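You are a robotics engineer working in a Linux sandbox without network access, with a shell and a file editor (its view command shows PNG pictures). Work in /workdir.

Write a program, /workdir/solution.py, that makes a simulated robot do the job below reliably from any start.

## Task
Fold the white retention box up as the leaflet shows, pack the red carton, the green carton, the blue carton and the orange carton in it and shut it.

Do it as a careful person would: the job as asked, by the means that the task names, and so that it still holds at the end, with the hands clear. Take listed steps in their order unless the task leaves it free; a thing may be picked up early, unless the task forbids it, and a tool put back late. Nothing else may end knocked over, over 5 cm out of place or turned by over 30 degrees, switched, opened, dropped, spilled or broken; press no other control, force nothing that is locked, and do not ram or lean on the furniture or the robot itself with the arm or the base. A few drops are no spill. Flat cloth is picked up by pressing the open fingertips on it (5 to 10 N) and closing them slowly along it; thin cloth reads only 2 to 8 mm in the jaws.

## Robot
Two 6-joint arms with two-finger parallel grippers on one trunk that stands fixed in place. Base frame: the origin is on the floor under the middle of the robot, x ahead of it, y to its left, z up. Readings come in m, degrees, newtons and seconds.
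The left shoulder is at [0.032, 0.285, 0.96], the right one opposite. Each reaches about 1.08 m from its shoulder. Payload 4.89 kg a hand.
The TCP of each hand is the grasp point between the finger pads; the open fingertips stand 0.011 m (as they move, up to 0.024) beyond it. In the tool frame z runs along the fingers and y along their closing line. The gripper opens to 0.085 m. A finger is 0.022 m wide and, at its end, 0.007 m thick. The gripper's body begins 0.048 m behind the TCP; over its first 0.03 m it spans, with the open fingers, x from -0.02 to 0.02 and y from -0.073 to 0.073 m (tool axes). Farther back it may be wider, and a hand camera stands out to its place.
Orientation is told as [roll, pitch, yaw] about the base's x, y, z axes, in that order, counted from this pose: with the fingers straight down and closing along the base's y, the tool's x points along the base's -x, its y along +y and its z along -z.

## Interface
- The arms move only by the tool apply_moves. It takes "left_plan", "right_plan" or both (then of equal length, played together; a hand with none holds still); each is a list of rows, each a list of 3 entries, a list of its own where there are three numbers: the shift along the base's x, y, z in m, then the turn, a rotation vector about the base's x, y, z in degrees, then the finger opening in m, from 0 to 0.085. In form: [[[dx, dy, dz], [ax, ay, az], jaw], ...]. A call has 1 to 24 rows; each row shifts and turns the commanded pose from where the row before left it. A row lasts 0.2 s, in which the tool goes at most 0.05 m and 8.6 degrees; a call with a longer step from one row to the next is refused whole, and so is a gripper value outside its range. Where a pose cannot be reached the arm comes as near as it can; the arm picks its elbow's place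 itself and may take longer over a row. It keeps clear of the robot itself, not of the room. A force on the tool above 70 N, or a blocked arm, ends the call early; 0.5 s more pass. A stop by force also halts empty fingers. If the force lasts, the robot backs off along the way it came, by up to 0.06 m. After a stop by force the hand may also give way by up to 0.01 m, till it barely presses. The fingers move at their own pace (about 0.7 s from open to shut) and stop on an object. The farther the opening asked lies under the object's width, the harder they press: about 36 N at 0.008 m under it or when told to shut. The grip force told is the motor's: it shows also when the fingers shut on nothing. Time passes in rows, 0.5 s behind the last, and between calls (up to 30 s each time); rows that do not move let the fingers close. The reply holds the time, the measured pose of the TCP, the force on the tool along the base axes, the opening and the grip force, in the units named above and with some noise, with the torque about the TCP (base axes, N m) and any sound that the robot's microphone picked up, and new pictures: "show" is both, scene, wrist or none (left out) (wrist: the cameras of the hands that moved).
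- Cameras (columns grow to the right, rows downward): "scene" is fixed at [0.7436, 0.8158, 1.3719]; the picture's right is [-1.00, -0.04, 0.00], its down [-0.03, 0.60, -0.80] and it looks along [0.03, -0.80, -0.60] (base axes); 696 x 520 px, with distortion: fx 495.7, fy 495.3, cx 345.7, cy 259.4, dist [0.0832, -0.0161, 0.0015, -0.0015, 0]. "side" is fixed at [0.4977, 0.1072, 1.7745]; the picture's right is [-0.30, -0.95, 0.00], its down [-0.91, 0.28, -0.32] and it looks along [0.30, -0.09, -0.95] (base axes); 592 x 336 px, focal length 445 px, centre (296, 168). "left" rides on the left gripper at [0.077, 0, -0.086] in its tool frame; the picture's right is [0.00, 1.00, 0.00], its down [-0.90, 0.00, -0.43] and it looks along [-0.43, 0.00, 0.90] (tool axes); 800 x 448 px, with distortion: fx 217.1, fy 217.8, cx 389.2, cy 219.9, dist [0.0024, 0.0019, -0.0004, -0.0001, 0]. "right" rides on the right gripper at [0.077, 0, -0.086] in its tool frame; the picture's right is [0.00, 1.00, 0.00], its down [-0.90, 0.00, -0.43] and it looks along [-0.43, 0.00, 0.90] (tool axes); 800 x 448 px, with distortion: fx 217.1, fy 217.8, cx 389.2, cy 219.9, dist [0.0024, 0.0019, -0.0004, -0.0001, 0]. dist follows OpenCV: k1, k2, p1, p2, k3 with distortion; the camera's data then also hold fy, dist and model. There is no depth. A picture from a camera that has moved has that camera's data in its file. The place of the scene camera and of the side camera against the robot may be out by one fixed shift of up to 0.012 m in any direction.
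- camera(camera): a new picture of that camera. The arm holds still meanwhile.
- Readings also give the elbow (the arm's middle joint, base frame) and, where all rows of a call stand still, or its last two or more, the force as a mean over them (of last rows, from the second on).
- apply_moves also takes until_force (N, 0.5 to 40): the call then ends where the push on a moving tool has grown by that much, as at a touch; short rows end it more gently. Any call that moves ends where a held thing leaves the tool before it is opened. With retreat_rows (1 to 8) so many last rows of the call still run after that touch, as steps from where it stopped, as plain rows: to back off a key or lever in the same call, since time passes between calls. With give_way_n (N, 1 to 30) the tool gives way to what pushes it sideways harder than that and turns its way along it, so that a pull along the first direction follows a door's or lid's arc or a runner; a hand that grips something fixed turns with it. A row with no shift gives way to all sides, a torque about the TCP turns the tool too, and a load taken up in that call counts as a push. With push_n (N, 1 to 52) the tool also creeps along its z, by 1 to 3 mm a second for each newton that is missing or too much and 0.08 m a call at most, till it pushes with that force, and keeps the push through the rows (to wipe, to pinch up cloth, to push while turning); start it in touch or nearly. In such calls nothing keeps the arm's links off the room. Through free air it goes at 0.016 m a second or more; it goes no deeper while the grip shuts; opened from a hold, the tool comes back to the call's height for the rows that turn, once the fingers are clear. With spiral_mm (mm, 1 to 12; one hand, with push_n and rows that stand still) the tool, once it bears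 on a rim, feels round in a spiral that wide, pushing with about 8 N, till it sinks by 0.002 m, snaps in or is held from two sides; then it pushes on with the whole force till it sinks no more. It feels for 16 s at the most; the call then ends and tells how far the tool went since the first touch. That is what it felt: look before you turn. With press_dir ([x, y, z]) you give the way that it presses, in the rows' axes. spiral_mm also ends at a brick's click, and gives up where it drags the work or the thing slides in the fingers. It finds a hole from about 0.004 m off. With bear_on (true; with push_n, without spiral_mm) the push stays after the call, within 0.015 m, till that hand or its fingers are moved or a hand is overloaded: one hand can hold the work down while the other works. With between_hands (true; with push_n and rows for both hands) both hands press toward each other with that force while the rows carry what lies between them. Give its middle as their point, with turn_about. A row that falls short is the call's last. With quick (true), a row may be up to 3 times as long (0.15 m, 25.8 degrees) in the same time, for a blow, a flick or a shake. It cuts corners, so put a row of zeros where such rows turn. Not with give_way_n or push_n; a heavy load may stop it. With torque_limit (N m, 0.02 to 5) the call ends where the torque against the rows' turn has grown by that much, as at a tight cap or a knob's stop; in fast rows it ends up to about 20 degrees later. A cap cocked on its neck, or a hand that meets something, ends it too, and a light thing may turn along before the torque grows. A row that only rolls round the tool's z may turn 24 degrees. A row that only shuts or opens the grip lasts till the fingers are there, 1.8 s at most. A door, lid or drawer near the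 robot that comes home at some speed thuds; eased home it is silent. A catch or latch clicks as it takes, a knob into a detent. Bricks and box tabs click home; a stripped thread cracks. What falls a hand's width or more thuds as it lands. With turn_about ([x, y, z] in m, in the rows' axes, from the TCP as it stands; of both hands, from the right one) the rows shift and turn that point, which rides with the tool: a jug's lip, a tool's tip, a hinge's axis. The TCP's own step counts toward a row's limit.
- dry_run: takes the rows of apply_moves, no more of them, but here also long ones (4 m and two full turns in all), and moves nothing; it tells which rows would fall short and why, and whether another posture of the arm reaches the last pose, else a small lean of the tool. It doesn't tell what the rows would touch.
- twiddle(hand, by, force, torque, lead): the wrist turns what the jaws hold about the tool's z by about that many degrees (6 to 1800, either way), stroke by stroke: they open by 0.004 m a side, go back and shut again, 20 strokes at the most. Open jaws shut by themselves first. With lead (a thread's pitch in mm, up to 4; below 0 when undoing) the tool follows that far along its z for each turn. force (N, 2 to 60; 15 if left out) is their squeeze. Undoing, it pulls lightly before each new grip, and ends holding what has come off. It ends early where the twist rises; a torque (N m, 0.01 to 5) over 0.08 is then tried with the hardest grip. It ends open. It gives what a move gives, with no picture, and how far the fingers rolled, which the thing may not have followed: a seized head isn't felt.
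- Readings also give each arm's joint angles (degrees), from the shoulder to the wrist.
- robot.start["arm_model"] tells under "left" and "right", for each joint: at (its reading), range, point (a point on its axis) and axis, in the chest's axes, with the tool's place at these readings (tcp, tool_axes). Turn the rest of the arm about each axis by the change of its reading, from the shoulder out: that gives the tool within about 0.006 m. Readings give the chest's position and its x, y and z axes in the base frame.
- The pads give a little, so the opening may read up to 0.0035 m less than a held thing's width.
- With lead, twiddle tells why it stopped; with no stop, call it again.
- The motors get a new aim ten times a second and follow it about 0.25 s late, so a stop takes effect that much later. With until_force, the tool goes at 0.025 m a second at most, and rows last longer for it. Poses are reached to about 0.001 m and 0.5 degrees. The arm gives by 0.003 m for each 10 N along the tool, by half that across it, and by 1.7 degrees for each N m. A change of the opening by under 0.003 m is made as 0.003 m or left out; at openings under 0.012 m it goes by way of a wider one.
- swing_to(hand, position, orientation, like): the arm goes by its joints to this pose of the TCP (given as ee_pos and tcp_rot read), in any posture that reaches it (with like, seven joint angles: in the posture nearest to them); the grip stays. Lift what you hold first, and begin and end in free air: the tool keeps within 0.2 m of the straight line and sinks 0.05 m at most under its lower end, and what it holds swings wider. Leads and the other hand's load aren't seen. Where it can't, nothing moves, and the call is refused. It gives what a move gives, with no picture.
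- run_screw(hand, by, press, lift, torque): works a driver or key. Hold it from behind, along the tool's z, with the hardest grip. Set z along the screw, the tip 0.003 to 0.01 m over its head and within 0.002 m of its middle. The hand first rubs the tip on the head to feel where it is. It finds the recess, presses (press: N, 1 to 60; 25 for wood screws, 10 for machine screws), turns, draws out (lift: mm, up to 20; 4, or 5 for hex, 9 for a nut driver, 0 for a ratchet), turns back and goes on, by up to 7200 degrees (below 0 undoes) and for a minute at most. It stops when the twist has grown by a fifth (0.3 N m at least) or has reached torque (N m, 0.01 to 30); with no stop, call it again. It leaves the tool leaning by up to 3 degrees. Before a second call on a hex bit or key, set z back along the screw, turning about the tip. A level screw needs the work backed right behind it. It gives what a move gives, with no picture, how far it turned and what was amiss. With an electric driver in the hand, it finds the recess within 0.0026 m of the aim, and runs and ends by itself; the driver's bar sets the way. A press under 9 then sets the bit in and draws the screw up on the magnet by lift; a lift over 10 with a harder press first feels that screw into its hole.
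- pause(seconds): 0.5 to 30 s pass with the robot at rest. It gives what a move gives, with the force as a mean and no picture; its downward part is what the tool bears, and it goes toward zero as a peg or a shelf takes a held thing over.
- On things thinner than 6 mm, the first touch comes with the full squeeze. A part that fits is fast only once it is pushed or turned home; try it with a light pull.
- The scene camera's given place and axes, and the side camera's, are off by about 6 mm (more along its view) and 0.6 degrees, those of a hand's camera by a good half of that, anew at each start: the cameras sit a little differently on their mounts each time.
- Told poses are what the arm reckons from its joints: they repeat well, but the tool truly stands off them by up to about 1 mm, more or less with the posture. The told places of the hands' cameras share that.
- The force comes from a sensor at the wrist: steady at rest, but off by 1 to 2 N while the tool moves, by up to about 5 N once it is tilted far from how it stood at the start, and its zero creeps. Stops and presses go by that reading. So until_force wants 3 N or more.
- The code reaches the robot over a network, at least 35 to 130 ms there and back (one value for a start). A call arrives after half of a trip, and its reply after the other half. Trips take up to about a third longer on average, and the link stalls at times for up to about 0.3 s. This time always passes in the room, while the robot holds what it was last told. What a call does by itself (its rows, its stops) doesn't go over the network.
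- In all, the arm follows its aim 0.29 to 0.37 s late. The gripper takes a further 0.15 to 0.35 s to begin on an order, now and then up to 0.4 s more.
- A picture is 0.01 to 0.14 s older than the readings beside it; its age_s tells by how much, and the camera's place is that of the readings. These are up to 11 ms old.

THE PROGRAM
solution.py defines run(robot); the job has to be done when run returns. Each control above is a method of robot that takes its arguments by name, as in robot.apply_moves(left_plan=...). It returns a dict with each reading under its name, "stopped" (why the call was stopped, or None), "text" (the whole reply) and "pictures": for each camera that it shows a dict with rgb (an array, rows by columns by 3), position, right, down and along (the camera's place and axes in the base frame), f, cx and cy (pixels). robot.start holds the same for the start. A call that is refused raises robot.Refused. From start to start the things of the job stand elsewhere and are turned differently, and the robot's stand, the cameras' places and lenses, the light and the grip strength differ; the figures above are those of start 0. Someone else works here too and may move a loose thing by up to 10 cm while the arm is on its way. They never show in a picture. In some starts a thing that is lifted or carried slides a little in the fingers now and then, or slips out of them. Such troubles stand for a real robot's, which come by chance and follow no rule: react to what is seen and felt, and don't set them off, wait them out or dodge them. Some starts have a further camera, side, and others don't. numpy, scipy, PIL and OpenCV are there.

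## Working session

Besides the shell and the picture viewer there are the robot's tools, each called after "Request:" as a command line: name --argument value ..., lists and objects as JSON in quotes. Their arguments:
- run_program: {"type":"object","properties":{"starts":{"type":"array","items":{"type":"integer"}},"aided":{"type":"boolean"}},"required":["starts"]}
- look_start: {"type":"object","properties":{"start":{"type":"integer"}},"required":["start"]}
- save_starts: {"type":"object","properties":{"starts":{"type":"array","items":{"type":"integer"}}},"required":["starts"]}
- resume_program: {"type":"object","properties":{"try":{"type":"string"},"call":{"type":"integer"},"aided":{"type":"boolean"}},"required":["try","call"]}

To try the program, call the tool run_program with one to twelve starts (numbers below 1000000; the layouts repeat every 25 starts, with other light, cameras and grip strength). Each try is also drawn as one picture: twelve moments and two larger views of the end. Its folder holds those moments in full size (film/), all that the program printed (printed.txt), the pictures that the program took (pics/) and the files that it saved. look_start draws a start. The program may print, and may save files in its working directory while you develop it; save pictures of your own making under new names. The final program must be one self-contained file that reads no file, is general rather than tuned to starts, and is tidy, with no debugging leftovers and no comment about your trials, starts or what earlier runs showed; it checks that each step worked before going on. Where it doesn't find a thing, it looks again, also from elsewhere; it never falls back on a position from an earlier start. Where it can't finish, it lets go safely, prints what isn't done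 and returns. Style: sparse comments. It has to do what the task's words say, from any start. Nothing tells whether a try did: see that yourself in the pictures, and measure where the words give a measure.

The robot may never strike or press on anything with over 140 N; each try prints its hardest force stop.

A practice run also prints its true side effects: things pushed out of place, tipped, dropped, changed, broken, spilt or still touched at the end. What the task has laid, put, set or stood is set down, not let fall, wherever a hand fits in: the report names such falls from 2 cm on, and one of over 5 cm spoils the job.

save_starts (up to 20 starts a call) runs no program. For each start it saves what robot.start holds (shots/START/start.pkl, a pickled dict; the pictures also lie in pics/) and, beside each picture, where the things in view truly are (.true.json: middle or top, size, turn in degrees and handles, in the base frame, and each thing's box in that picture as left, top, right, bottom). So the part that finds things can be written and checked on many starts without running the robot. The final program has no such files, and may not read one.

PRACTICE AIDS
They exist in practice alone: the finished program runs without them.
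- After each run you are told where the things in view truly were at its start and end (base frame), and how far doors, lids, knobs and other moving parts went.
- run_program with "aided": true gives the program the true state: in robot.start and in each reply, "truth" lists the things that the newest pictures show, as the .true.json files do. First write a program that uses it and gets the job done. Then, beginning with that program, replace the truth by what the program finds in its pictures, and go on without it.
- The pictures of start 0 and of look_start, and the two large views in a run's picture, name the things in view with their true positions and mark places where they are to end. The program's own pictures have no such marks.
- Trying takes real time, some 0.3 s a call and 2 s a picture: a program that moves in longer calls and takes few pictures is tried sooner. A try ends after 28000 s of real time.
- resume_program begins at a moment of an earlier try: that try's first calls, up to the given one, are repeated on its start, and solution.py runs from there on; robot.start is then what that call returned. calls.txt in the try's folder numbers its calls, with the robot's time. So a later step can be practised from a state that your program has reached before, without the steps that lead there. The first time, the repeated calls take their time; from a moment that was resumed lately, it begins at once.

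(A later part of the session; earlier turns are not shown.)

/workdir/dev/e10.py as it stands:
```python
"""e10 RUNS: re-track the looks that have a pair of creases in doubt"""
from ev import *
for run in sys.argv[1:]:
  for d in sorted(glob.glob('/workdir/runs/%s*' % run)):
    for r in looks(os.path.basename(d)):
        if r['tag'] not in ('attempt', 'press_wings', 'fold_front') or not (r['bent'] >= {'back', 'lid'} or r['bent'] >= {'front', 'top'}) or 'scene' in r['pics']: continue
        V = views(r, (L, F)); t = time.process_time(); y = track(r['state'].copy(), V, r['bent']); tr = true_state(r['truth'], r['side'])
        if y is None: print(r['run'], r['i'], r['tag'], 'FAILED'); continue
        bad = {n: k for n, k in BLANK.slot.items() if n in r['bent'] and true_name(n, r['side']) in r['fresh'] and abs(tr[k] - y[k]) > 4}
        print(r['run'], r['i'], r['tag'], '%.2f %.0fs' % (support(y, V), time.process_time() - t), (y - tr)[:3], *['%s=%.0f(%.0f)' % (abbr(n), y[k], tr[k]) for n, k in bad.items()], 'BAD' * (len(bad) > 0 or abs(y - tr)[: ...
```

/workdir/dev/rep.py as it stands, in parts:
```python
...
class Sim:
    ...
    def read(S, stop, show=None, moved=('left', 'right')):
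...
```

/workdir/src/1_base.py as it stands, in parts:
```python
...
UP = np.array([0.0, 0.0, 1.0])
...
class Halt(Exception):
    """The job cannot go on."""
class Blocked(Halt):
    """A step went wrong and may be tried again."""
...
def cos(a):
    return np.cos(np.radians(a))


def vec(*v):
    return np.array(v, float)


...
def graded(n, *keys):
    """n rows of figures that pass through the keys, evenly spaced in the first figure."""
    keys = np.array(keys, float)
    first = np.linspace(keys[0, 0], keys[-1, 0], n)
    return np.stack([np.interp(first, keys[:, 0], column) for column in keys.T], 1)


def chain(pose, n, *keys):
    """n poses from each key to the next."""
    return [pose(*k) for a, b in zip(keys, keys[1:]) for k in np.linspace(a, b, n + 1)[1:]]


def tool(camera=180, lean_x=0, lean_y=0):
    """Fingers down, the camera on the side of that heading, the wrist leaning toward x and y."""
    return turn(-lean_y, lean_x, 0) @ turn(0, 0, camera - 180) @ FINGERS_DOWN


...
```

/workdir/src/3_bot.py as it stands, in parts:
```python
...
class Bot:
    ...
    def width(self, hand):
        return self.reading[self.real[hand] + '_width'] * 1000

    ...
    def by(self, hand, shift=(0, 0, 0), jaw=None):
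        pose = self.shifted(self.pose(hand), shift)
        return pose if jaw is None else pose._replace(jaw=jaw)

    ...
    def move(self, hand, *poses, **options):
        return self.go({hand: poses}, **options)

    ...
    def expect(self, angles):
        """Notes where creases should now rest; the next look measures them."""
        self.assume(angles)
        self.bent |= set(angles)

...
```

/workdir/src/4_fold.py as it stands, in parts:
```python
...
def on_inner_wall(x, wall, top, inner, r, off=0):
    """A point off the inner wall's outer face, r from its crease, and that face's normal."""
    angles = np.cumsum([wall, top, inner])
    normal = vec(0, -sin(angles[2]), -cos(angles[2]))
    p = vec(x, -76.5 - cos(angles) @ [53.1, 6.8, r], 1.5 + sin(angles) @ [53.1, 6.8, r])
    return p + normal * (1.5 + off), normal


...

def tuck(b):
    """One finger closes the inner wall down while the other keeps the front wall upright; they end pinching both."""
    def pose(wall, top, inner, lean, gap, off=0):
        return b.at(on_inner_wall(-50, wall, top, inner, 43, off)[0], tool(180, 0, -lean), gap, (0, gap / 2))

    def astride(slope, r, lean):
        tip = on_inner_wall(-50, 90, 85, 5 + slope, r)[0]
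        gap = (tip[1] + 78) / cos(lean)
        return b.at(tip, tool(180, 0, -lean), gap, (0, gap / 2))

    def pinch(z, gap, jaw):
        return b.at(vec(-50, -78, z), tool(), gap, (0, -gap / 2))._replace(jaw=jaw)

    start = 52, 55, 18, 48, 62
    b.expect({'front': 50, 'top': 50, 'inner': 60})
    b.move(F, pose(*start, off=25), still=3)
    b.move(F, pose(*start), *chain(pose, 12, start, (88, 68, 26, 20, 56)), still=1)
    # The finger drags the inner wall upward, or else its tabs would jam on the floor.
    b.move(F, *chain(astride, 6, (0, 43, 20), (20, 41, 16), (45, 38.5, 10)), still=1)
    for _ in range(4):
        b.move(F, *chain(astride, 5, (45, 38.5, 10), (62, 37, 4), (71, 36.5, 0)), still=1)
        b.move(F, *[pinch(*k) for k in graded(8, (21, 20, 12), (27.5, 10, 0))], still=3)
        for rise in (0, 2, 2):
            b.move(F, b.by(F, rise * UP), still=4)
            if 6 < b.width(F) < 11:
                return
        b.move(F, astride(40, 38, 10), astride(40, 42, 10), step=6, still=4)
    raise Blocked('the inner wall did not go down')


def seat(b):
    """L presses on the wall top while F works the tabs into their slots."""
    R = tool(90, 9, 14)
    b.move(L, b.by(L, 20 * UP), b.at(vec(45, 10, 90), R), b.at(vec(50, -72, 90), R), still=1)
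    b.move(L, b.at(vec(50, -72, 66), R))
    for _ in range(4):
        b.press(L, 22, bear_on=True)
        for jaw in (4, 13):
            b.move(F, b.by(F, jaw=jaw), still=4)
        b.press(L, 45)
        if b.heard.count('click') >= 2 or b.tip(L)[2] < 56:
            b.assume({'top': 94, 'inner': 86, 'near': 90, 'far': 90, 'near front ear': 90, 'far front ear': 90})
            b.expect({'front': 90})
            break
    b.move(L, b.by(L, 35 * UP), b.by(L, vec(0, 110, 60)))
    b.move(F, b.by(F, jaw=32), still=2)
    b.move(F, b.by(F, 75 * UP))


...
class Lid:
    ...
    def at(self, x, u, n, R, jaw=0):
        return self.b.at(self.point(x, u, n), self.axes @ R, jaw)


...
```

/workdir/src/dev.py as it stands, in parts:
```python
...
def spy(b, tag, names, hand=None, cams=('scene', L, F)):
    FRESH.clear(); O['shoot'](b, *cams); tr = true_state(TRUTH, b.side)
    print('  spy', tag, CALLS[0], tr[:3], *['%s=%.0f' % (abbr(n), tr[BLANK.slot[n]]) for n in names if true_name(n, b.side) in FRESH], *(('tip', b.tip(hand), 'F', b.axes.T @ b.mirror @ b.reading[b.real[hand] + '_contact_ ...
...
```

```bash
cd /workdir; python - <<'E'
p='src/4_fold.py'; s=open(p).read()
old=s[s.index("    for _ in range(4):\n        b.move(F, *chain(astride, 5, (45"):s.index("    raise Blocked('the inner wall did not go down')")]
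new='''    b.move(F, *chain(astride, 5, (45, 38.5, 10), (62, 37, 4), (71, 36.5, 0)), still=1)
    b.move(F, pinch(21, 20, 12), still=2)
    for lean in (12, 15, 18):
        b.move(F, *chain(pinch, 5, (21, 20, 8, 0), (22, 16, 0, lean)), still=3)
        b.move(F, *chain(pinch, 4, (22, 16, 0, lean), (25, 10, 0, 0)), still=3)
        if 6 < b.width(F) < 11:
            return
'''
s=s.replace(old,new)
s=s.replace('''    def pinch(z, gap, jaw):
        return b.at(vec(-50, -78, z), tool(), gap, (0, -gap / 2))._replace(jaw=jaw)
''','''    def pinch(z, gap, jaw, lean=0):
        return b.at(vec(-50, -78, z), tool(180, 0, -lean), gap, (0, -gap / 2))._replace(jaw=jaw)
''')
open(p,'w').write(s)
E
src/build dev resume=059_start125:5 stop=6 exp=x3
```

```text
/workdir/runs/059_start125 call 184
```

Request:
resume_program --try "059_start125" --call 184 --aided true

```text
start 125: the program ran to its end; ended at 458 s after 75 calls; force stops 0; side effects: none; picture: runs/061_start125/film.png
truly, at the start (base frame, m): white retention box middle [0.758, -0.028, 0.741], turned -41.0 degrees; red carton middle [0.907, 0.421, 0.75], turned 113.0 degrees; white retention box inside top [0.759, -0.027, 0.743], turned -41.0 degrees; green carton middle [0.845, 0.325, 0.75], turned -139.0 degrees; blue carton middle [0.665, -0.337, 0.75], turned 31.0 degrees; orange carton middle [0.868, -0.366, 0.75], turned 47.0 degrees; white retention box left lid wing middle [0.811, 0.197, 0.741], turned to 0.0 degrees (shut 90.0, open 0.0); white retention box inner wall middle [0.652, -0.151, 0.741], turned to -0.0 degrees (shut 90.0, open 0.0); white retention box right front ear middle [0.78, -0.183, 0.741], turned to -0.0 degrees (shut 90.0, open 0.0); white retention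 box left back ear middle [0.736, 0.126, 0.741], turned to 0.0 degrees (shut 90.0, open 0.0); white retention box wall top middle [0.671, -0.129, 0.741], turned to -0.0 degrees (shut 90.0, open 0.0); white retention box front wall middle [0.691, -0.106, 0.741], turned to -0.0 degrees (shut 90.0, open 0.0); white retention box left side middle [0.669, 0.049, 0.741], turned to -0.0 degrees (shut 90.0, open 0.0); white retention box right side middle [0.848, -0.106, 0.741], turned to -0.0 degrees (shut 90.0, open 0.0); white retention box lid middle [0.89, 0.124, 0.741], turned to 0.0 degrees (shut 90.0, open 0.0); white retention box lid flap middle [0.951, 0.195, 0.741], turned to 0.0 degrees (shut 90.0, open 0.0)
truly, at the end (base frame, m): white retention box middle [0.629, -0.021, 0.741], turned -1.0 degrees; red carton middle [0.907, 0.421, 0.75], turned 113.0 degrees; white retention box inside top [0.629, -0.019, 0.743], turned -1.0 degrees; green carton middle [0.754, 0.47, 0.75], turned -139.0 degrees; blue carton middle [0.665, -0.337, 0.75], turned 31.0 degrees; orange carton middle [0.868, -0.366, 0.75], turned 47.0 degrees; white retention box lid flap middle [0.636, 0.273, 0.742], turned to 0.1 degrees (shut 90.0, open 0.0); white retention box right lid wing middle [0.741, 0.181, 0.742], turned to 1.1 degrees (shut 90.0, open 0.0); white retention box wall top middle [0.627, -0.129, 0.787], turned to 56.6 degrees (shut 90.0, open 0.0); white retention box inner wall middle [0.627, -0.106, 0.803], turned to 39.7 degrees (shut 90.0, open 0.0); white retention box lid middle [0.634, 0.18, 0.742], turned to -0.1 degrees (shut 90.0, open 0.0); white retention box right front ear middle [0.69, -0.098, 0.769], turned to 86.2 degrees (shut 90.0, open 0.0); white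 retention box front wall middle [0.627, -0.114, 0.762], turned to 51.8 degrees (shut 90.0, open 0.0); white retention box left lid wing middle [0.527, 0.186, 0.742], turned to 0.0 degrees (shut 90.0, open 0.0); white retention box right back ear middle [0.694, 0.052, 0.769], turned to 86.6 degrees (shut 90.0, open 0.0); white retention box left front ear middle [0.566, -0.094, 0.767], turned to 88.4 degrees (shut 90.0, open 0.0)
truly, parts that move: white retention box left lid wing turns from 90 (shut) to 0 (open) degrees: 0 at the start, 0 to 0 on the way, 0 at the end; white retention box inner wall turns from 90 (shut) to 0 (open) degrees: -0 at the start, -0 to 69 on the way, 39.7 at the end; white retention box right front ear turns from 90 (shut) to 0 (open) degrees: -0 at the start, -0 to 90.1 on the way, 86.2 at the end; white retention box left back ear turns from 90 (shut) to 0 (open) degrees: 0 at the start, 0 to 88.3 on the way, 87.9 at the end; white retention box wall top turns from 90 (shut) to 0 (open) degrees: -0 at the start, -0 to 98.6 on the way, 56.6 at the end; white retention box front wall turns from 90 (shut) to 0 (open) degrees: -0 at the start, -0 to 90.5 on the way, 51.8 at the end; white retention box left side turns from 90 (shut) to 0 (open) degrees: -0 at the start, -0 to 91.9 on the way, 91.3 at the end; white retention box right side turns from 90 (shut) to 0 (open) degrees: -0 at the start, -0 to 91.9 on the way, 88.6 at the end
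```

```bash
cd /workdir; ./show 061_start125 5 | grep 'spy\|^L\|heard\|!!'; wc -l tmp/e10?.txt
```

```text
L0 hold t=354 [627.7 -22.2 -1.2] sup 0.88 err [-1.3 -1.2 -0.2] top=-3(0)
L1 fold_front t=371 [629.2 -21.9 -1.3] sup 0.86 err [-0.8 -0.9 -0.3] front=50(47) top=-3(1)
 spy tuck w=61.9 30 [630. -21. -1.] front=52 top=54 inner=19 tip [-48.9 -124.6 77.5] F [1.4 0.8 -1.3]
 spy tuck w=56.7 33 [630. -21. -1.] front=82 top=74 inner=23 tip [-50.3 -55.5 47.3] F [-0.5 -0.8 -0.4]
 spy tuck w=37.2 37 [630. -21. -1.] front=89 top=97 inner=33 tip [-50.2 -59.5 26.6] F [-0.5 0.2 2.1]
 spy tuck w=23.1 41 [631. -22. -1.] front=89 top=97 inner=60 tip [-49.6 -66.8 20.9] F [2.2 0.4 -1.]
 spy tuck w=20.4 44 [631. -22. -1.] front=89 top=95 inner=66 tip [-49.9 -68.1 21.2] F [0.5 2.2 -0.7]
 spy tuck w=19.1 47 [631. -22. -1.] front=89 top=94 inner=67 tip [-49.6 -68.7 23.] F [3.7 9.2 -3.4]
 spy tuck w=18.9 50 [631. -23. -1.] front=89 top=93 inner=68 tip [-49.2 -71.1 25.] F [5.3 11.3 -7.4]
 spy tuck w=18.1 53 [631. -23. -1.] front=89 top=93 inner=68 tip [-49.5 -71.1 26.6] F [4.5 10.5 -1.7]
 spy tuck w=18.1 56 [631. -23. -1.] front=89 top=93 inner=69 tip [-49.8 -71.9 28.4] F [2.5 10.4 7.5]
 spy tuck w=18.5 59 [631. -23. -1.] front=89 top=93 inner=69 tip [-49.7 -71.3 25.6] F [5.2 10.6 10.]
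 spy tuck w=18.5 62 [631. -24. -1.] front=89 top=92 inner=69 tip [-50. -72.1 26.4] F [0.9 8.7 12.7]
L2 attempt t=449 [627.3 -22.3 -1.9] sup 0.75 err [-1.7 -1.3 -0.9] front=35(52) top=52(57) inner=62(40) NFE=85(88)
   5 tmp/e10a.txt
   5 tmp/e10b.txt
  10 total
```

```bash
cd /workdir; cat > src/x6.py <<'E'
N = ['front', 'top', 'inner']
def fold(b, act, least, margin=15):
    b.state[:3] = 628.7, -22, -1.2; b.jaw[F] = 36
    def astride(slope, r, lean):
        tip = on_inner_wall(-50, 90, 85, 5 + slope, r)[0]
        gap = (tip[1] + 78) / cos(lean)
        return b.at(tip, tool(180, 0, -lean), gap, (0, gap / 2))
    def pinch(z, gap, jaw, lean=0):
        return b.at(vec(-50, -78, z), tool(180, 0, -lean), gap, (0, -gap / 2))._replace(jaw=jaw)
    def mv(*p, **k):
        b.move(F, *p, **k); spy(b, 'w=%.1f' % b.width(F), N, F, cams=('scene',))
    exec(VAR, globals(), locals()) if 0 else variant(b, astride, pinch, mv)
    raise Halt('end')
def variant(b, astride, pinch, mv):
    mv(*chain(astride, 5, (45, 38.5, 10), (60, 47, 0)), still=1)
    mv(*chain(astride, 4, (60, 47, 0), (69, 45, 0)), still=1)
    for k in graded(5, (12, 24, 18), (14, 20, 12), (17, 14, 4), (20, 10, 0)): mv(pinch(*k), still=1)
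    mv(b.by(F), still=3)
    b.move(F, b.by(F, jaw=30), still=2)
E
src/build dev resume=059_start125:5 stop=6 exp=x6; cat tmp/e10?.txt; ps aux | grep e10 | head
```

```text
/workdir/runs/059_start125 call 184
Traceback (most recent call last):
  File "/workdir/dev/e10.py", line 10, in <module>
    print(r['run'], r['i'], r['tag'], '%.2f %.0fs' % (support(y, V), time.process_time() - t), (y - tr)[:3], *['%s=%.0f(%.0f)' % (abbr(n), y[k], tr[k]) for n, k in bad.items()], 'BAD' * (len(bad) > 0 or abs(y - tr)[:3].max() > 2.5), flush=True)
                                                                                                                                                                                  ~~~~~~^~~~~~~~~~~~~~~~~~~~~~~~~~~~~~~~~~~~~~~~~~~~~~~
TypeError: can't multiply sequence by non-int of type 'numpy.bool'
Traceback (most recent call last):
  File "/workdir/dev/e10.py", line 10, in <module>
    print(r['run'], r['i'], r['tag'], '%.2f %.0fs' % (support(y, V), time.process_time() - t), (y - tr)[:3], *['%s=%.0f(%.0f)' % (abbr(n), y[k], tr[k]) for n, k in bad.items()], 'BAD' * (len(bad) > 0 or abs(y - tr)[:3].max() > 2.5), flush=True)
                                                                                                                                                                                  ~~~~~~^~~~~~~~~~~~~~~~~~~~~~~~~~~~~~~~~~~~~~~~~~~~~~~
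TypeError: can't multiply sequence by non-int of type 'numpy.bool'
agent    10042  0.0  0.0   4320  2656 ?        S    05:59   0:00 grep e10
```

Request:
resume_program --try "059_start125" --call 214 --aided true

```text
start 125: the program ran to its end; ended at 443 s after 23 calls; force stops 0; side effects: none; picture: runs/062_start125/film.png
truly, at the start (base frame, m): white retention box middle [0.758, -0.028, 0.741], turned -41.0 degrees; red carton middle [0.907, 0.421, 0.75], turned 113.0 degrees; white retention box inside top [0.759, -0.027, 0.743], turned -41.0 degrees; green carton middle [0.845, 0.325, 0.75], turned -139.0 degrees; blue carton middle [0.665, -0.337, 0.75], turned 31.0 degrees; orange carton middle [0.868, -0.366, 0.75], turned 47.0 degrees; white retention box left lid wing middle [0.811, 0.197, 0.741], turned to 0.0 degrees (shut 90.0, open 0.0); white retention box inner wall middle [0.652, -0.151, 0.741], turned to -0.0 degrees (shut 90.0, open 0.0); white retention box right front ear middle [0.78, -0.183, 0.741], turned to -0.0 degrees (shut 90.0, open 0.0); white retention box left back ear middle [0.736, 0.126, 0.741], turned to 0.0 degrees (shut 90.0, open 0.0); white retention box wall top middle [0.671, -0.129, 0.741], turned to -0.0 degrees (shut 90.0, open 0.0); white retention box front wall middle [0.691, -0.106, 0.741], turned to -0.0 degrees (shut 90.0, open 0.0); white retention box left side middle [0.669, 0.049, 0.741], turned to -0.0 degrees (shut 90.0, open 0.0); white retention box right side middle [0.848, -0.106, 0.741], turned to -0.0 degrees (shut 90.0, open 0.0); white retention box lid middle [0.89, 0.124, 0.741], turned to 0.0 degrees (shut 90.0, open 0.0); white retention box lid flap middle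 [0.951, 0.195, 0.741], turned to 0.0 degrees (shut 90.0, open 0.0)
truly, at the end (base frame, m): white retention box middle [0.63, -0.017, 0.741], turned -1.0 degrees; red carton middle [0.907, 0.421, 0.75], turned 113.0 degrees; white retention box inside top [0.63, -0.015, 0.743], turned -1.0 degrees; green carton middle [0.754, 0.47, 0.75], turned -139.0 degrees; blue carton middle [0.665, -0.337, 0.75], turned 31.0 degrees; orange carton middle [0.868, -0.366, 0.75], turned 47.0 degrees; white retention box lid flap middle [0.635, 0.277, 0.742], turned to 0.0 degrees (shut 90.0, open 0.0); white retention box right lid wing middle [0.74, 0.186, 0.742], turned to 1.1 degrees (shut 90.0, open 0.0); white retention box lid middle [0.633, 0.184, 0.742], turned to -0.0 degrees (shut 90.0, open 0.0); white retention box wall top middle [0.629, -0.091, 0.795], turned to 77.6 degrees (shut 90.0, open 0.0); white retention box right front ear middle [0.691, -0.092, 0.768], turned to 89.6 degrees (shut 90.0, open 0.0); white retention box front wall middle [0.629, -0.094, 0.768], turned to 89.6 degrees (shut 90.0, open 0.0); white retention box inner wall middle [0.629, -0.087, 0.77], turned to 101.4 degrees (shut 90.0, open 0.0); white retention box left lid wing middle [0.526, 0.189, 0.742], turned to 0.0 degrees (shut 90.0, open 0.0); white retention box right back ear middle [0.693, 0.057, 0.768], turned to 86.8 degrees (shut 90.0, open 0.0); white retention box back wall middle [0.631, 0.086, 0.742], turned to 0.0 degrees (shut 90.0, open 0.0)
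truly, parts that move: white retention box left lid wing turns from 90 (shut) to 0 (open) degrees: 0 at the start, 0 to 0 on the way, 0 at the end; white retention box inner wall turns from 90 (shut) to 0 (open) degrees: -0 at the start, -0 to 109.3 on the way, 101.4 at the end; white retention box right front ear turns from 90 (shut) to 0 (open) degrees: -0 at the start, -0 to 90.1 on the way, 89.6 at the end; white retention box left back ear turns from 90 (shut) to 0 (open) degrees: 0 at the start, 0 to 88.3 on the way, 88.1 at the end; white retention box wall top turns from 90 (shut) to 0 (open) degrees: -0 at the start, -0 to 98.7 on the way, 77.6 at the end; white retention box front wall turns from 90 (shut) to 0 (open) degrees: -0 at the start, -0 to 90.5 on the way, 89.6 at the end; white retention box left side turns from 90 (shut) to 0 (open) degrees: -0 at the start, -0 to 91.4 on the way, 91.3 at the end; white retention box right side turns from 90 (shut) to 0 (open) degrees: -0 at the start, -0 to 91.9 on the way, 89.9 at the end
```

```bash
cd /workdir; ./show 062_start125 5 | grep 'spy\|^L\|heard\|!!'
```

```text
 spy w=32.8 2 [630. -22. -1.] front=90 top=98 inner=50 tip [-49.5 -61.3 14.5] F [-1.4 0.7 2.5]
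 spy w=27.3 5 [630. -22. -1.] front=89 top=97 inner=59 tip [-50.1 -65. 13.6] F [-1. 1.3 -1.]
 spy w=23.5 7 [630. -22. -1.] front=89 top=96 inner=64 tip [-50. -66.1 14.2] F [-1.7 -2.3 1.3]
 spy w=22.9 9 [630. -22. -1.] front=89 top=95 inner=66 tip [-50. -66.4 14.2] F [-0.3 2.2 2.]
 spy w=19.1 11 [631. -22. -1.] front=89 top=82 inner=84 tip [-49.4 -69.1 14.9] F [1. 5.8 -0.3]
 spy w=11.1 13 [631. -22. -1.] front=90 top=70 inner=108 tip [-49.6 -73.3 16.1] F [2. 4.5 -4.9]
 spy w=9.7 15 [630. -22. -1.] front=90 top=71 inner=109 tip [-50.1 -73.8 16.6] F [3. 3.5 -13.4]
 spy w=9.7 17 [630. -22. -1.] front=90 top=71 inner=109 tip [-50.1 -73.8 16.5] F [3.6 3.6 -13.1]
```

```bash
cd /workdir; python - <<'E'
p='src/4_fold.py'; s=open(p).read()
old=s[s.index("def tuck(b):"):s.index("def seat(b):")]
new='''def tuck(b):
    """One finger closes the inner wall down while the other keeps the front wall upright; they end pinching both."""
    def pose(wall, top, inner, lean, gap, off=0):
        return b.at(on_inner_wall(-50, wall, top, inner, 39, off)[0], tool(180, 0, -lean), gap, (0, gap / 2))

    def astride(slope, r, lean):
        tip = on_inner_wall(-50, 90, 85, 5 + slope, r)[0]
        gap = (tip[1] + 78) / cos(lean)
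        return b.at(tip, tool(180, 0, -lean), gap, (0, gap / 2))

    def pinch(z, gap, jaw):
        return b.at(vec(-50, -78, z), tool(), gap, (0, -gap / 2))._replace(jaw=jaw)

    start = 52, 55, 18, 48, 58
    b.expect({'front': 50, 'top': 50, 'inner': 50})
    b.move(F, pose(*start, off=25), still=3)
    b.move(F, pose(*start), *chain(pose, 12, start, (88, 68, 26, 20, 51)), still=1)
    b.move(F, *chain(astride, 6, (0, 39, 20), (20, 39, 16), (45, 39, 10)), still=1)
    # The tabs scrape over the floor: they jam unless the finger pushes low down and drags upward.
    b.move(F, *chain(astride, 5, (45, 39, 10), (60, 47, 0), (69, 45, 0)), still=1)
    b.move(F, *[pinch(*k) for k in graded(10, (12, 24, 18), (14, 20, 12), (17, 14, 4), (19, 10, 0))], still=3)
    for rise in (0, 2, 2, 2, 0):
        b.move(F, b.by(F, rise * UP), still=4)
        if 6 < b.width(F) < 11:
            return
    raise Blocked('the inner wall did not go down')


'''
s=s.replace(old,new); open(p,'w').write(s)
E
sed -i "s/'BAD' \* (len/'BAD' * int(len/" dev/e10.py
src/build dev stop=6; cd dev; (OMP_NUM_THREADS=1 python e10.py 053 059 > ../tmp/e10a.txt 2>&1 &) ; (OMP_NUM_THREADS=1 python e10.py 057 > ../tmp/e10b.txt 2>&1 &)
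```

```text
(no output)
```

Request:
run_program --starts '[125,109,143,144,104,141]' --aided true

```text
start 125: the program ran to its end; ended at 457 s after 244 calls; force stops 0; side effects: none; picture: runs/063_start125/film.png
truly, at the start (base frame, m): white retention box middle [0.758, -0.028, 0.741], turned -41.0 degrees; red carton middle [0.907, 0.421, 0.75], turned 113.0 degrees; white retention box inside top [0.759, -0.027, 0.743], turned -41.0 degrees; green carton middle [0.845, 0.325, 0.75], turned -139.0 degrees; blue carton middle [0.665, -0.337, 0.75], turned 31.0 degrees; orange carton middle [0.868, -0.366, 0.75], turned 47.0 degrees; white retention box left lid wing middle [0.811, 0.197, 0.741], turned to 0.0 degrees (shut 90.0, open 0.0); white retention box inner wall middle [0.652, -0.151, 0.741], turned to -0.0 degrees (shut 90.0, open 0.0); white retention box right front ear middle [0.78, -0.183, 0.741], turned to -0.0 degrees (shut 90.0, open 0.0); white retention box left back ear middle [0.736, 0.126, 0.741], turned to 0.0 degrees (shut 90.0, open 0.0); white retention box wall top middle [0.671, -0.129, 0.741], turned to -0.0 degrees (shut 90.0, open 0.0); white retention box front wall middle [0.691, -0.106, 0.741], turned to -0.0 degrees (shut 90.0, open 0.0); white retention box left side middle [0.669, 0.049, 0.741], turned to -0.0 degrees (shut 90.0, open 0.0); white retention box right side middle [0.848, -0.106, 0.741], turned to -0.0 degrees (shut 90.0, open 0.0); white retention box lid middle [0.89, 0.124, 0.741], turned to 0.0 degrees (shut 90.0, open 0.0); white retention box lid flap middle [0.951, 0.195, 0.741], turned to 0.0 degrees (shut 90.0, open 0.0)
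truly, at the end (base frame, m): white retention box middle [0.628, -0.019, 0.742], turned -1.0 degrees; red carton middle [0.907, 0.421, 0.75], turned 113.0 degrees; white retention box inside top [0.628, -0.017, 0.743], turned -1.0 degrees; green carton middle [0.754, 0.47, 0.75], turned -139.0 degrees; blue carton middle [0.665, -0.337, 0.75], turned 31.0 degrees; orange carton middle [0.868, -0.366, 0.75], turned 47.0 degrees; white retention box wall top middle [0.627, -0.093, 0.794], turned to 95.0 degrees (shut 90.0, open 0.0); white retention box front wall middle [0.627, -0.096, 0.768], turned to 89.5 degrees (shut 90.0, open 0.0); white retention box inner wall middle [0.627, -0.089, 0.768], turned to 84.2 degrees (shut 90.0, open 0.0); white retention box right front ear middle [0.689, -0.093, 0.768], turned to 89.6 degrees (shut 90.0, open 0.0); white retention box left front ear middle [0.566, -0.092, 0.767], turned to 89.6 degrees (shut 90.0, open 0.0); white retention box lid middle [0.63, 0.182, 0.741], turned to 0.0 degrees (shut 90.0, open 0.0); white retention box right back ear middle [0.691, 0.055, 0.768], turned to 87.3 degrees (shut 90.0, open 0.0); white retention box back wall middle [0.629, 0.084, 0.742], turned to 0.0 degrees (shut 90.0, open 0.0); white retention box left back ear middle [0.567, 0.054, 0.767], turned to 91.4 degrees (shut 90.0, open 0.0); white retention box right lid wing middle [0.738, 0.184, 0.742], turned to 1.1 degrees (shut 90.0, open 0.0)
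truly, parts that move: white retention box left lid wing turns from 90 (shut) to 0 (open) degrees: 0 at the start, 0 to 0 on the way, 0 at the end; white retention box inner wall turns from 90 (shut) to 0 (open) degrees: -0 at the start, -0 to 109.3 on the way, 84.2 at the end; white retention box right front ear turns from 90 (shut) to 0 (open) degrees: -0 at the start, -62.5 to 141 on the way, 89.6 at the end; white retention box left back ear turns from 90 (shut) to 0 (open) degrees: 0 at the start, -69.6 to 157.5 on the way, 91.4 at the end; white retention box wall top turns from 90 (shut) to 0 (open) degrees: -0 at the start, -0 to 98.6 on the way, 95 at the end; white retention box front wall turns from 90 (shut) to 0 (open) degrees: -0 at the start, -0.2 to 90.5 on the way, 89.5 at the end; white retention box left side turns from 90 (shut) to 0 (open) degrees: -0 at the start, -0 to 158.3 on the way, 91.3 at the end; white retention box right side turns from 90 (shut) to 0 (open) degrees: -0 at the start, -0 to 156.2 on the way, 90 at the end

start 109: the program ran to its end; ended at 486 s after 252 calls; force stops 0; side effects: none; picture: runs/063_start109/film.png
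truly, at the start (base frame, m): white retention box middle [0.752, 0.078, 0.741], turned 173.0 degrees; red carton middle [0.88, 0.389, 0.75], turned -5.0 degrees; white retention box inside top [0.752, 0.076, 0.743], turned 173.0 degrees; green carton middle [0.903, 0.316, 0.75], turned 140.0 degrees; blue carton middle [0.72, -0.308, 0.75], turned 102.0 degrees; orange carton middle [0.732, -0.452, 0.75], turned 162.0 degrees; white retention box lid flap middle [0.718, -0.215, 0.741], turned to 0.0 degrees (shut 90.0, open 0.0); white retention box right lid wing middle [0.622, -0.113, 0.741], turned to 0.0 degrees (shut 90.0, open 0.0); white retention box lid middle [0.729, -0.122, 0.741], turned to 0.0 degrees (shut 90.0, open 0.0); white retention box left lid wing middle [0.835, -0.137, 0.741], turned to 0.0 degrees (shut 90.0, open 0.0); white retention box right back ear middle [0.623, -0.01, 0.741], turned to 0.0 degrees (shut 90.0, open 0.0); white retention box back wall middle [0.74, -0.025, 0.741], turned to -0.0 degrees (shut 90.0, open 0.0)
truly, at the end (base frame, m): white retention box middle [0.632, 0.021, 0.742], turned -179.0 degrees; red carton middle [0.88, 0.389, 0.75], turned -5.0 degrees; white retention box inside top [0.632, 0.019, 0.743], turned -179.0 degrees; green carton middle [0.75, 0.4, 0.75], turned 140.0 degrees; blue carton middle [0.839, -0.398, 0.75], turned 102.0 degrees; orange carton middle [0.732, -0.452, 0.75], turned 162.0 degrees; white retention box wall top middle [0.63, 0.094, 0.794], turned to 95.0 degrees (shut 90.0, open 0.0); white retention box front wall middle [0.63, 0.098, 0.768], turned to 89.5 degrees (shut 90.0, open 0.0); white retention box inner wall middle [0.63, 0.091, 0.768], turned to 84.2 degrees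 (shut 90.0, open 0.0); white retention box left front ear middle [0.693, 0.095, 0.768], turned to 89.6 degrees (shut 90.0, open 0.0); white retention box right front ear middle [0.569, 0.093, 0.767], turned to 89.6 degrees (shut 90.0, open 0.0); white retention box left back ear middle [0.695, -0.053, 0.768], turned to 86.9 degrees (shut 90.0, open 0.0); white retention box lid middle [0.635, -0.18, 0.741], turned to 0.0 degrees (shut 90.0, open 0.0); white retention box back wall middle [0.633, -0.082, 0.742], turned to -0.0 degrees (shut 90.0, open 0.0); white retention box right back ear middle [0.571, -0.054, 0.767], turned to 87.9 degrees (shut 90.0, open 0.0); white retention box left lid wing middle [0.742, -0.182, 0.742], turned to 1.1 degrees (shut 90.0, open 0.0)
truly, parts that move: white retention box lid flap turns from 90 (shut) to 0 (open) degrees: 0 at the start, -0.1 to 0 on the way, -0.1 at the end; white retention box right lid wing turns from 90 (shut) to 0 (open) degrees: 0 at the start, 0 to 0 on the way, -0 at the end; white retention box lid turns from 90 (shut) to 0 (open) degrees: 0 at the start, -0.2 to 0.1 on the way, 0 at the end; white retention box left lid wing turns from 90 (shut) to 0 (open) degrees: 0 at the start, 0 to 5.7 on the way, 1.1 at the end; white retention box right back ear turns from 90 (shut) to 0 (open) degrees: 0 at the start, -70.5 to 152.6 on the way, 87.9 at the end; white retention box back wall turns from 90 (shut) to 0 (open) degrees: -0 at the start, -1.1 to 12.7 on the way, -0 at the end; white retention box inner wall turns from 90 (shut) to 0 (open) degrees: -0 at the start, -0 to 109 on the way, 84.2 at the end; white retention box wall top turns from 90 (shut) to 0 (open) degrees: -0 at the start, -0 to 98.7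 on the way, 95 at the end

start 143: the program ran to its end; ended at 493 s after 254 calls; force stops 0; side effects: none; picture: runs/063_start143/film.png
truly, at the start (base frame, m): white retention box middle [0.815, -0.072, 0.741], turned 30.0 degrees; red carton middle [0.798, 0.304, 0.75], turned -117.0 degrees; white retention box inside top [0.814, -0.071, 0.743], turned 30.0 degrees; green carton middle [0.897, 0.225, 0.75], turned -25.0 degrees; blue carton middle [0.76, -0.31, 0.75], turned -16.0 degrees; orange carton middle [0.902, -0.359, 0.75], turned -137.0 degrees; white retention box lid flap middle [0.668, 0.183, 0.741], turned to 0.0 degrees (shut 90.0, open 0.0); white retention box left front ear middle [0.764, -0.22, 0.741], turned to -0.0 degrees (shut 90.0, open 0.0); white retention box left side middle [0.713, -0.131, 0.741], turned to 0.0 degrees (shut 90.0, open 0.0); white retention box left lid wing middle [0.62, 0.051, 0.741], turned to 0.0 degrees (shut 90.0, open 0.0); white retention box lid middle [0.715, 0.102, 0.741], turned to -0.0 degrees (shut 90.0, open 0.0); white retention box left back ear middle [0.662, -0.043, 0.741], turned to 0.0 degrees (shut 90.0, open 0.0); white retention box right lid wing middle [0.806, 0.158, 0.741], turned to 0.0 degrees (shut 90.0, open 0.0); white retention box front wall middle [0.867, -0.162, 0.741], turned to -0.0 degrees (shut 90.0, open 0.0); white retention box wall top middle [0.882, -0.188, 0.741], turned to -0.0 degrees (shut 90.0, open 0.0); white retention box inner wall middle [0.896, -0.213, 0.741], turned to -0.0 degrees (shut 90.0, open 0.0)
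truly, at the end (base frame, m): white retention box middle [0.676, -0.021, 0.742], turned 0.0 degrees; red carton middle [0.8, 0.395, 0.75], turned -117.0 degrees; white retention box inside top [0.676, -0.019, 0.743], turned 0.0 degrees; green carton middle [0.897, 0.225, 0.75], turned -25.0 degrees; blue carton middle [0.805, -0.4, 0.75], turned -17.0 degrees; orange carton middle [0.902, -0.359, 0.75], turned -137.0 degrees; white retention box wall top middle [0.676, -0.095, 0.794], turned to 95.0 degrees (shut 90.0, open 0.0); white retention box front wall middle [0.676, -0.098, 0.768], turned to 89.5 degrees (shut 90.0, open 0.0); white retention box inner wall middle [0.676, -0.091, 0.768], turned to 84.2 degrees (shut 90.0, open 0.0); white retention box right front ear middle [0.737, -0.095, 0.767], turned to 89.6 degrees (shut 90.0, open 0.0); white retention box left front ear middle [0.614, -0.095, 0.767], turned to 89.6 degrees (shut 90.0, open 0.0); white retention box right back ear middle [0.737, 0.054, 0.767], turned to 86.2 degrees (shut 90.0, open 0.0); white retention box lid middle [0.676, 0.18, 0.741], turned to 0.0 degrees (shut 90.0, open 0.0); white retention box back wall middle [0.676, 0.082, 0.742], turned to -0.0 degrees (shut 90.0, open 0.0); white retention box left back ear middle [0.614, 0.054, 0.767], turned to 86.8 degrees (shut 90.0, open 0.0); white retention box right lid wing middle [0.783, 0.183, 0.742], turned to 1.1 degrees (shut 90.0, open 0.0)
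truly, parts that move: white retention box lid flap turns from 90 (shut) to 0 (open) degrees: 0 at the start, 0 to 0.2 on the way, 0.1 at the end; white retention box left front ear turns from 90 (shut) to 0 (open) degrees: -0 at the start, -69 to 144.4 on the way, 89.6 at the end; white retention box left side turns from 90 (shut) to 0 (open) degrees: 0 at the start, -0.1 to 158.1 on the way, 91.3 at the end; white retention box left lid wing turns from 90 (shut) to 0 (open) degrees: 0 at the start, 0 to 0 on the way, -0 at the end; white retention box lid turns from 90 (shut) to 0 (open) degrees: -0 at the start, -0.2 to 0.2 on the way, 0 at the end; white retention box left back ear turns from 90 (shut) to 0 (open) degrees: 0 at the start, -69 to 151.4 on the way, 86.8 at the end; white retention box right lid wing turns from 90 (shut) to 0 (open) degrees: 0 at the start, 0 to 5.8 on the way, 1.1 at the end; white retention box front wall turns from 90 (shut) to 0 (open) degrees: -0 at the start, -0.2 to 90.5 on the way, 89.5 at the end

start 144: the program ran to its end; ended at 499 s after 249 calls; force stops 0; side effects: none; picture: runs/063_start144/film.png
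truly, at the start (base frame, m): white retention box middle [0.749, -0.095, 0.741], turned -2.0 degrees; red carton middle [0.802, 0.389, 0.75], turned -116.0 degrees; white retention box inside top [0.749, -0.093, 0.743], turned -2.0 degrees; green carton middle [0.833, 0.281, 0.75], turned 128.0 degrees; blue carton middle [0.67, -0.389, 0.75], turned -167.0 degrees; orange carton middle [0.922, -0.333, 0.75], turned 96.0 degrees; white retention box lid flap middle [0.758, 0.2, 0.741], turned to 0.0 degrees (shut 90.0, open 0.0); white retention box left front ear middle [0.628, -0.194, 0.741], turned to -0.0 degrees (shut 90.0, open 0.0); white retention box left side middle [0.631, -0.091, 0.741], turned to -0.0 degrees (shut 90.0, open 0.0); white retention box left lid wing middle [0.648, 0.113, 0.741], turned to 0.0 degrees (shut 90.0, open 0.0); white retention box lid middle [0.755, 0.106, 0.741], turned to 0.0 degrees (shut 90.0, open 0.0); white retention box wall top middle [0.745, -0.228, 0.741], turned to -0.0 degrees (shut 90.0, open 0.0); white retention box front wall middle [0.746, -0.198, 0.741], turned to -0.0 degrees (shut 90.0, open 0.0); white retention box inner wall middle [0.744, -0.257, 0.741], turned to -0.0 degrees (shut 90.0, open 0.0); white retention box right lid wing middle [0.862, 0.106, 0.741], turned to 0.0 degrees (shut 90.0, open 0.0); white retention box left back ear middle [0.634, 0.011, 0.741], turned to 0.0 degrees (shut 90.0, open 0.0)
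truly, at the end (base frame, m): white retention box middle [0.628, -0.021, 0.742], turned 0.0 degrees; red carton middle [0.802, 0.389, 0.75], turned -116.0 degrees; white retention box inside top [0.628, -0.02, 0.743], turned 0.0 degrees; green carton middle [0.662, 0.399, 0.75], turned 128.0 degrees; blue carton middle [0.67, -0.389, 0.75], turned -167.0 degrees; orange carton middle [0.84, -0.399, 0.75], turned 96.0 degrees; white retention box wall top middle [0.628, -0.095, 0.794], turned to 95.0 degrees (shut 90.0, open 0.0); white retention box front wall middle [0.628, -0.098, 0.768], turned to 89.5 degrees (shut 90.0, open 0.0); white retention box inner wall middle [0.628, -0.091, 0.768], turned to 84.2 degrees (shut 90.0, open 0.0); white retention box right front ear middle [0.689, -0.095, 0.767], turned to 89.6 degrees (shut 90.0, open 0.0); white retention box left front ear middle [0.566, -0.094, 0.767], turned to 89.6 degrees (shut 90.0, open 0.0); white retention box lid middle [0.63, 0.18, 0.741], turned to 0.1 degrees (shut 90.0, open 0.0); white retention box right back ear middle [0.69, 0.053, 0.767], turned to 86.5 degrees (shut 90.0, open 0.0); white retention box back wall middle [0.629, 0.082, 0.742], turned to -0.1 degrees (shut 90.0, open 0.0); white retention box left back ear middle [0.567, 0.053, 0.767], turned to 88.0 degrees (shut 90.0, open 0.0); white retention box right lid wing middle [0.737, 0.182, 0.742], turned to 1.1 degrees (shut 90.0, open 0.0)
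truly, parts that move: white retention box lid flap turns from 90 (shut) to 0 (open) degrees: 0 at the start, 0 to 0 on the way, 0 at the end; white retention box left front ear turns from 90 (shut) to 0 (open) degrees: -0 at the start, -70.2 to 151.4 on the way, 89.6 at the end; white retention box left side turns from 90 (shut) to 0 (open) degrees: -0 at the start, -0.1 to 158.4 on the way, 91.4 at the end; white retention box left lid wing turns from 90 (shut) to 0 (open) degrees: 0 at the start, 0 to 0 on the way, 0 at the end; white retention box lid turns from 90 (shut) to 0 (open) degrees: 0 at the start, -0.2 to 0.1 on the way, 0.1 at the end; white retention box wall top turns from 90 (shut) to 0 (open) degrees: -0 at the start, -0 to 99 on the way, 95 at the end; white retention box front wall turns from 90 (shut) to 0 (open) degrees: -0 at the start, -0 to 90.5 on the way, 89.5 at the end; white retention box inner wall turns from 90 (shut) to 0 (open) degrees: -0 at the start, -0 to 108.9 on the way, 84.2 at the end

start 104: the program ran to its end; ended at 511 s after 263 calls; force stops 0; side effects: none; picture: runs/063_start104/film.png
truly, at the start (base frame, m): white retention box middle [0.729, 0.03, 0.741], turned -172.0 degrees; red carton middle [0.975, 0.24, 0.75], turned 160.0 degrees; white retention box inside top [0.73, 0.028, 0.743], turned -172.0 degrees; green carton middle [0.748, 0.317, 0.75], turned -100.0 degrees; blue carton middle [0.694, -0.369, 0.75], turned 105.0 degrees; orange carton middle [0.86, -0.318, 0.75], turned -110.0 degrees; white retention box inner wall middle [0.707, 0.191, 0.741], turned to -0.0 degrees (shut 90.0, open 0.0); white retention box wall top middle [0.711, 0.162, 0.741], turned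 to -0.0 degrees (shut 90.0, open 0.0); white retention box right front ear middle [0.599, 0.116, 0.741], turned to -0.0 degrees (shut 90.0, open 0.0); white retention box front wall middle [0.715, 0.132, 0.741], turned to -0.0 degrees (shut 90.0, open 0.0); white retention box right lid wing middle [0.651, -0.187, 0.741], turned to 0.0 degrees (shut 90.0, open 0.0); white retention box right back ear middle [0.626, -0.088, 0.741], turned to 0.0 degrees (shut 90.0, open 0.0); white retention box lid middle [0.757, -0.169, 0.741], turned to 0.0 degrees (shut 90.0, open 0.0); white retention box right side middle [0.612, 0.014, 0.741], turned to 0.0 degrees (shut 90.0, open 0.0); white retention box lid flap middle [0.769, -0.262, 0.741], turned to 0.0 degrees (shut 90.0, open 0.0); white retention box left front ear middle [0.832, 0.148, 0.741], turned to -0.0 degrees (shut 90.0, open 0.0)
truly, at the end (base frame, m): white retention box middle [0.629, 0.02, 0.742], turned -180.0 degrees; red carton middle [0.975, 0.24, 0.75], turned 160.0 degrees; white retention box inside top [0.629, 0.019, 0.743], turned -180.0 degrees; green carton middle [0.748, 0.317, 0.75], turned -100.0 degrees; blue carton middle [0.694, -0.369, 0.75], turned 105.0 degrees; orange carton middle [0.84, -0.402, 0.75], turned -107.0 degrees; white retention box wall top middle [0.629, 0.094, 0.794], turned to 95.0 degrees (shut 90.0, open 0.0); white retention box front wall middle [0.629, 0.097, 0.768], turned to 89.5 degrees (shut 90.0, open 0.0); white retention box inner wall middle [0.629, 0.09, 0.768], turned to 84.2 degrees (shut 90.0, open 0.0); white retention box left front ear middle [0.69, 0.094, 0.767], turned to 89.6 degrees (shut 90.0, open 0.0); white retention box right front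 ear middle [0.566, 0.093, 0.768], turned to 89.6 degrees (shut 90.0, open 0.0); white retention box left back ear middle [0.691, -0.054, 0.767], turned to 86.7 degrees (shut 90.0, open 0.0); white retention box lid middle [0.63, -0.181, 0.741], turned to 0.0 degrees (shut 90.0, open 0.0); white retention box back wall middle [0.63, -0.083, 0.742], turned to -0.0 degrees (shut 90.0, open 0.0); white retention box right back ear middle [0.567, -0.054, 0.768], turned to 88.0 degrees (shut 90.0, open 0.0); white retention box left lid wing middle [0.738, -0.184, 0.742], turned to 1.1 degrees (shut 90.0, open 0.0)
truly, parts that move: white retention box inner wall turns from 90 (shut) to 0 (open) degrees: -0 at the start, -0 to 110 on the way, 84.2 at the end; white retention box wall top turns from 90 (shut) to 0 (open) degrees: -0 at the start, -0 to 98.6 on the way, 95 at the end; white retention box right front ear turns from 90 (shut) to 0 (open) degrees: -0 at the start, -64.3 to 143.2 on the way, 89.6 at the end; white retention box front wall turns from 90 (shut) to 0 (open) degrees: -0 at the start, -0 to 90.5 on the way, 89.5 at the end; white retention box right lid wing turns from 90 (shut) to 0 (open) degrees: 0 at the start, 0 to 0 on the way, -0 at the end; white retention box right back ear turns from 90 (shut) to 0 (open) degrees: 0 at the start, -64.3 to 150.9 on the way, 88 at the end; white retention box lid turns from 90 (shut) to 0 (open) degrees: 0 at the start, -0.2 to 0 on the way, 0 at the end; white retention box right side turns from 90 (shut) to 0 (open) degrees: 0 at the start, -0.1 to 156.6 on the way, 89.8 at the end

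start 141: the program ran to its end; ended at 485 s after 261 calls; force stops 0; side effects: none; picture: runs/063_start141/film.png
truly, at the start (base frame, m): white retention box middle [0.731, 0.002, 0.741], turned -170.0 degrees; red carton middle [0.896, 0.138, 0.75], turned -54.0 degrees; white retention box inside top [0.731, 0.0, 0.743], turned -170.0 degrees; green carton middle [0.73, 0.429, 0.75], turned -176.0 degrees; blue carton middle [0.844, -0.366, 0.75], turned -177.0 degrees; orange carton middle [0.976, -0.302, 0.75], turned 3.0 degrees; white retention box inner wall middle [0.702, 0.162, 0.741], turned to -0.0 degrees (shut 90.0, open 0.0); white retention box right front ear middle [0.596, 0.082, 0.741], turned to -0.0 degrees (shut 90.0, open 0.0); white retention box wall top middle [0.707, 0.133, 0.741], turned to -0.0 degrees (shut 90.0, open 0.0); white retention box front wall middle [0.712, 0.103, 0.741], turned to -0.0 degrees (shut 90.0, open 0.0); white retention box right lid wing middle [0.661, -0.219, 0.741], turned to 0.0 degrees (shut 90.0, open 0.0); white retention box right back ear middle [0.633, -0.12, 0.741], turned to 0.0 degrees (shut 90.0, open 0.0); white retention box right side middle [0.614, -0.019, 0.741], turned to -0.0 degrees (shut 90.0, open 0.0); white retention box left front ear middle [0.829, 0.123, 0.741], turned to -0.0 degrees (shut 90.0, open 0.0); white retention box lid middle [0.766, -0.196, 0.741], turned to 0.0 degrees (shut 90.0, open 0.0); white retention box lid flap middle [0.783, -0.288, 0.741], turned to 0.0 degrees (shut 90.0, open 0.0)
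truly, at the end (base frame, m): white retention box middle [0.627, 0.02, 0.742], turned -180.0 degrees; red carton middle [0.843, 0.397, 0.75], turned -54.0 degrees; white retention box inside top [0.627, 0.019, 0.743], turned -180.0 degrees; green carton middle [0.73, 0.429, 0.75], turned -176.0 degrees; blue carton middle [0.84, -0.401, 0.75], turned -177.0 degrees; orange carton middle [0.839, -0.54, 0.75], turned 3.0 degrees; white retention box wall top middle [0.627, 0.094, 0.794], turned to 95.0 degrees (shut 90.0, open 0.0); white retention box front wall middle [0.627, 0.097, 0.768], turned to 89.5 degrees (shut 90.0, open 0.0); white retention box inner wall middle [0.627, 0.09, 0.768], turned to 84.2 degrees (shut 90.0, open 0.0); white retention box left front ear middle [0.689, 0.094, 0.768], turned to 89.6 degrees (shut 90.0, open 0.0); white retention box right front ear middle [0.565, 0.093, 0.768], turned to 89.6 degrees (shut 90.0, open 0.0); white retention box left back ear middle [0.69, -0.054, 0.768], turned to 86.7 degrees (shut 90.0, open 0.0); white retention box lid middle [0.629, -0.181, 0.741], turned to 0.0 degrees (shut 90.0, open 0.0); white retention box back wall middle [0.628, -0.083, 0.742], turned to 0.0 degrees (shut 90.0, open 0.0); white retention box right back ear middle [0.566, -0.052, 0.768], turned to 91.7 degrees (shut 90.0, open 0.0); white retention box left lid wing middle [0.736, -0.183, 0.742], turned to 1.1 degrees (shut 90.0, open 0.0)
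truly, parts that move: white retention box inner wall turns from 90 (shut) to 0 (open) degrees: -0 at the start, -0 to 108.9 on the way, 84.2 at the end; white retention box right front ear turns from 90 (shut) to 0 (open) degrees: -0 at the start, -64.3 to 142.9 on the way, 89.6 at the end; white retention box wall top turns from 90 (shut) to 0 (open) degrees: -0 at the start, -0 to 98.5 on the way, 95 at the end; white retention box front wall turns from 90 (shut) to 0 (open) degrees: -0 at the start, -0.1 to 90.5 on the way, 89.5 at the end; white retention box right lid wing turns from 90 (shut) to 0 (open) degrees: 0 at the start, 0 to 0 on the way, -0 at the end; white retention box right back ear turns from 90 (shut) to 0 (open) degrees: 0 at the start, -64.3 to 158.4 on the way, 91.7 at the end; white retention box right side turns from 90 (shut) to 0 (open) degrees: -0 at the start, -0.3 to 156.7 on the way, 90 at the end; white retention box left front ear turns from 90 (shut) to 0 (open) degrees: -0 at the start, -61 to 149.6 on the way, 89.6 at the end
```

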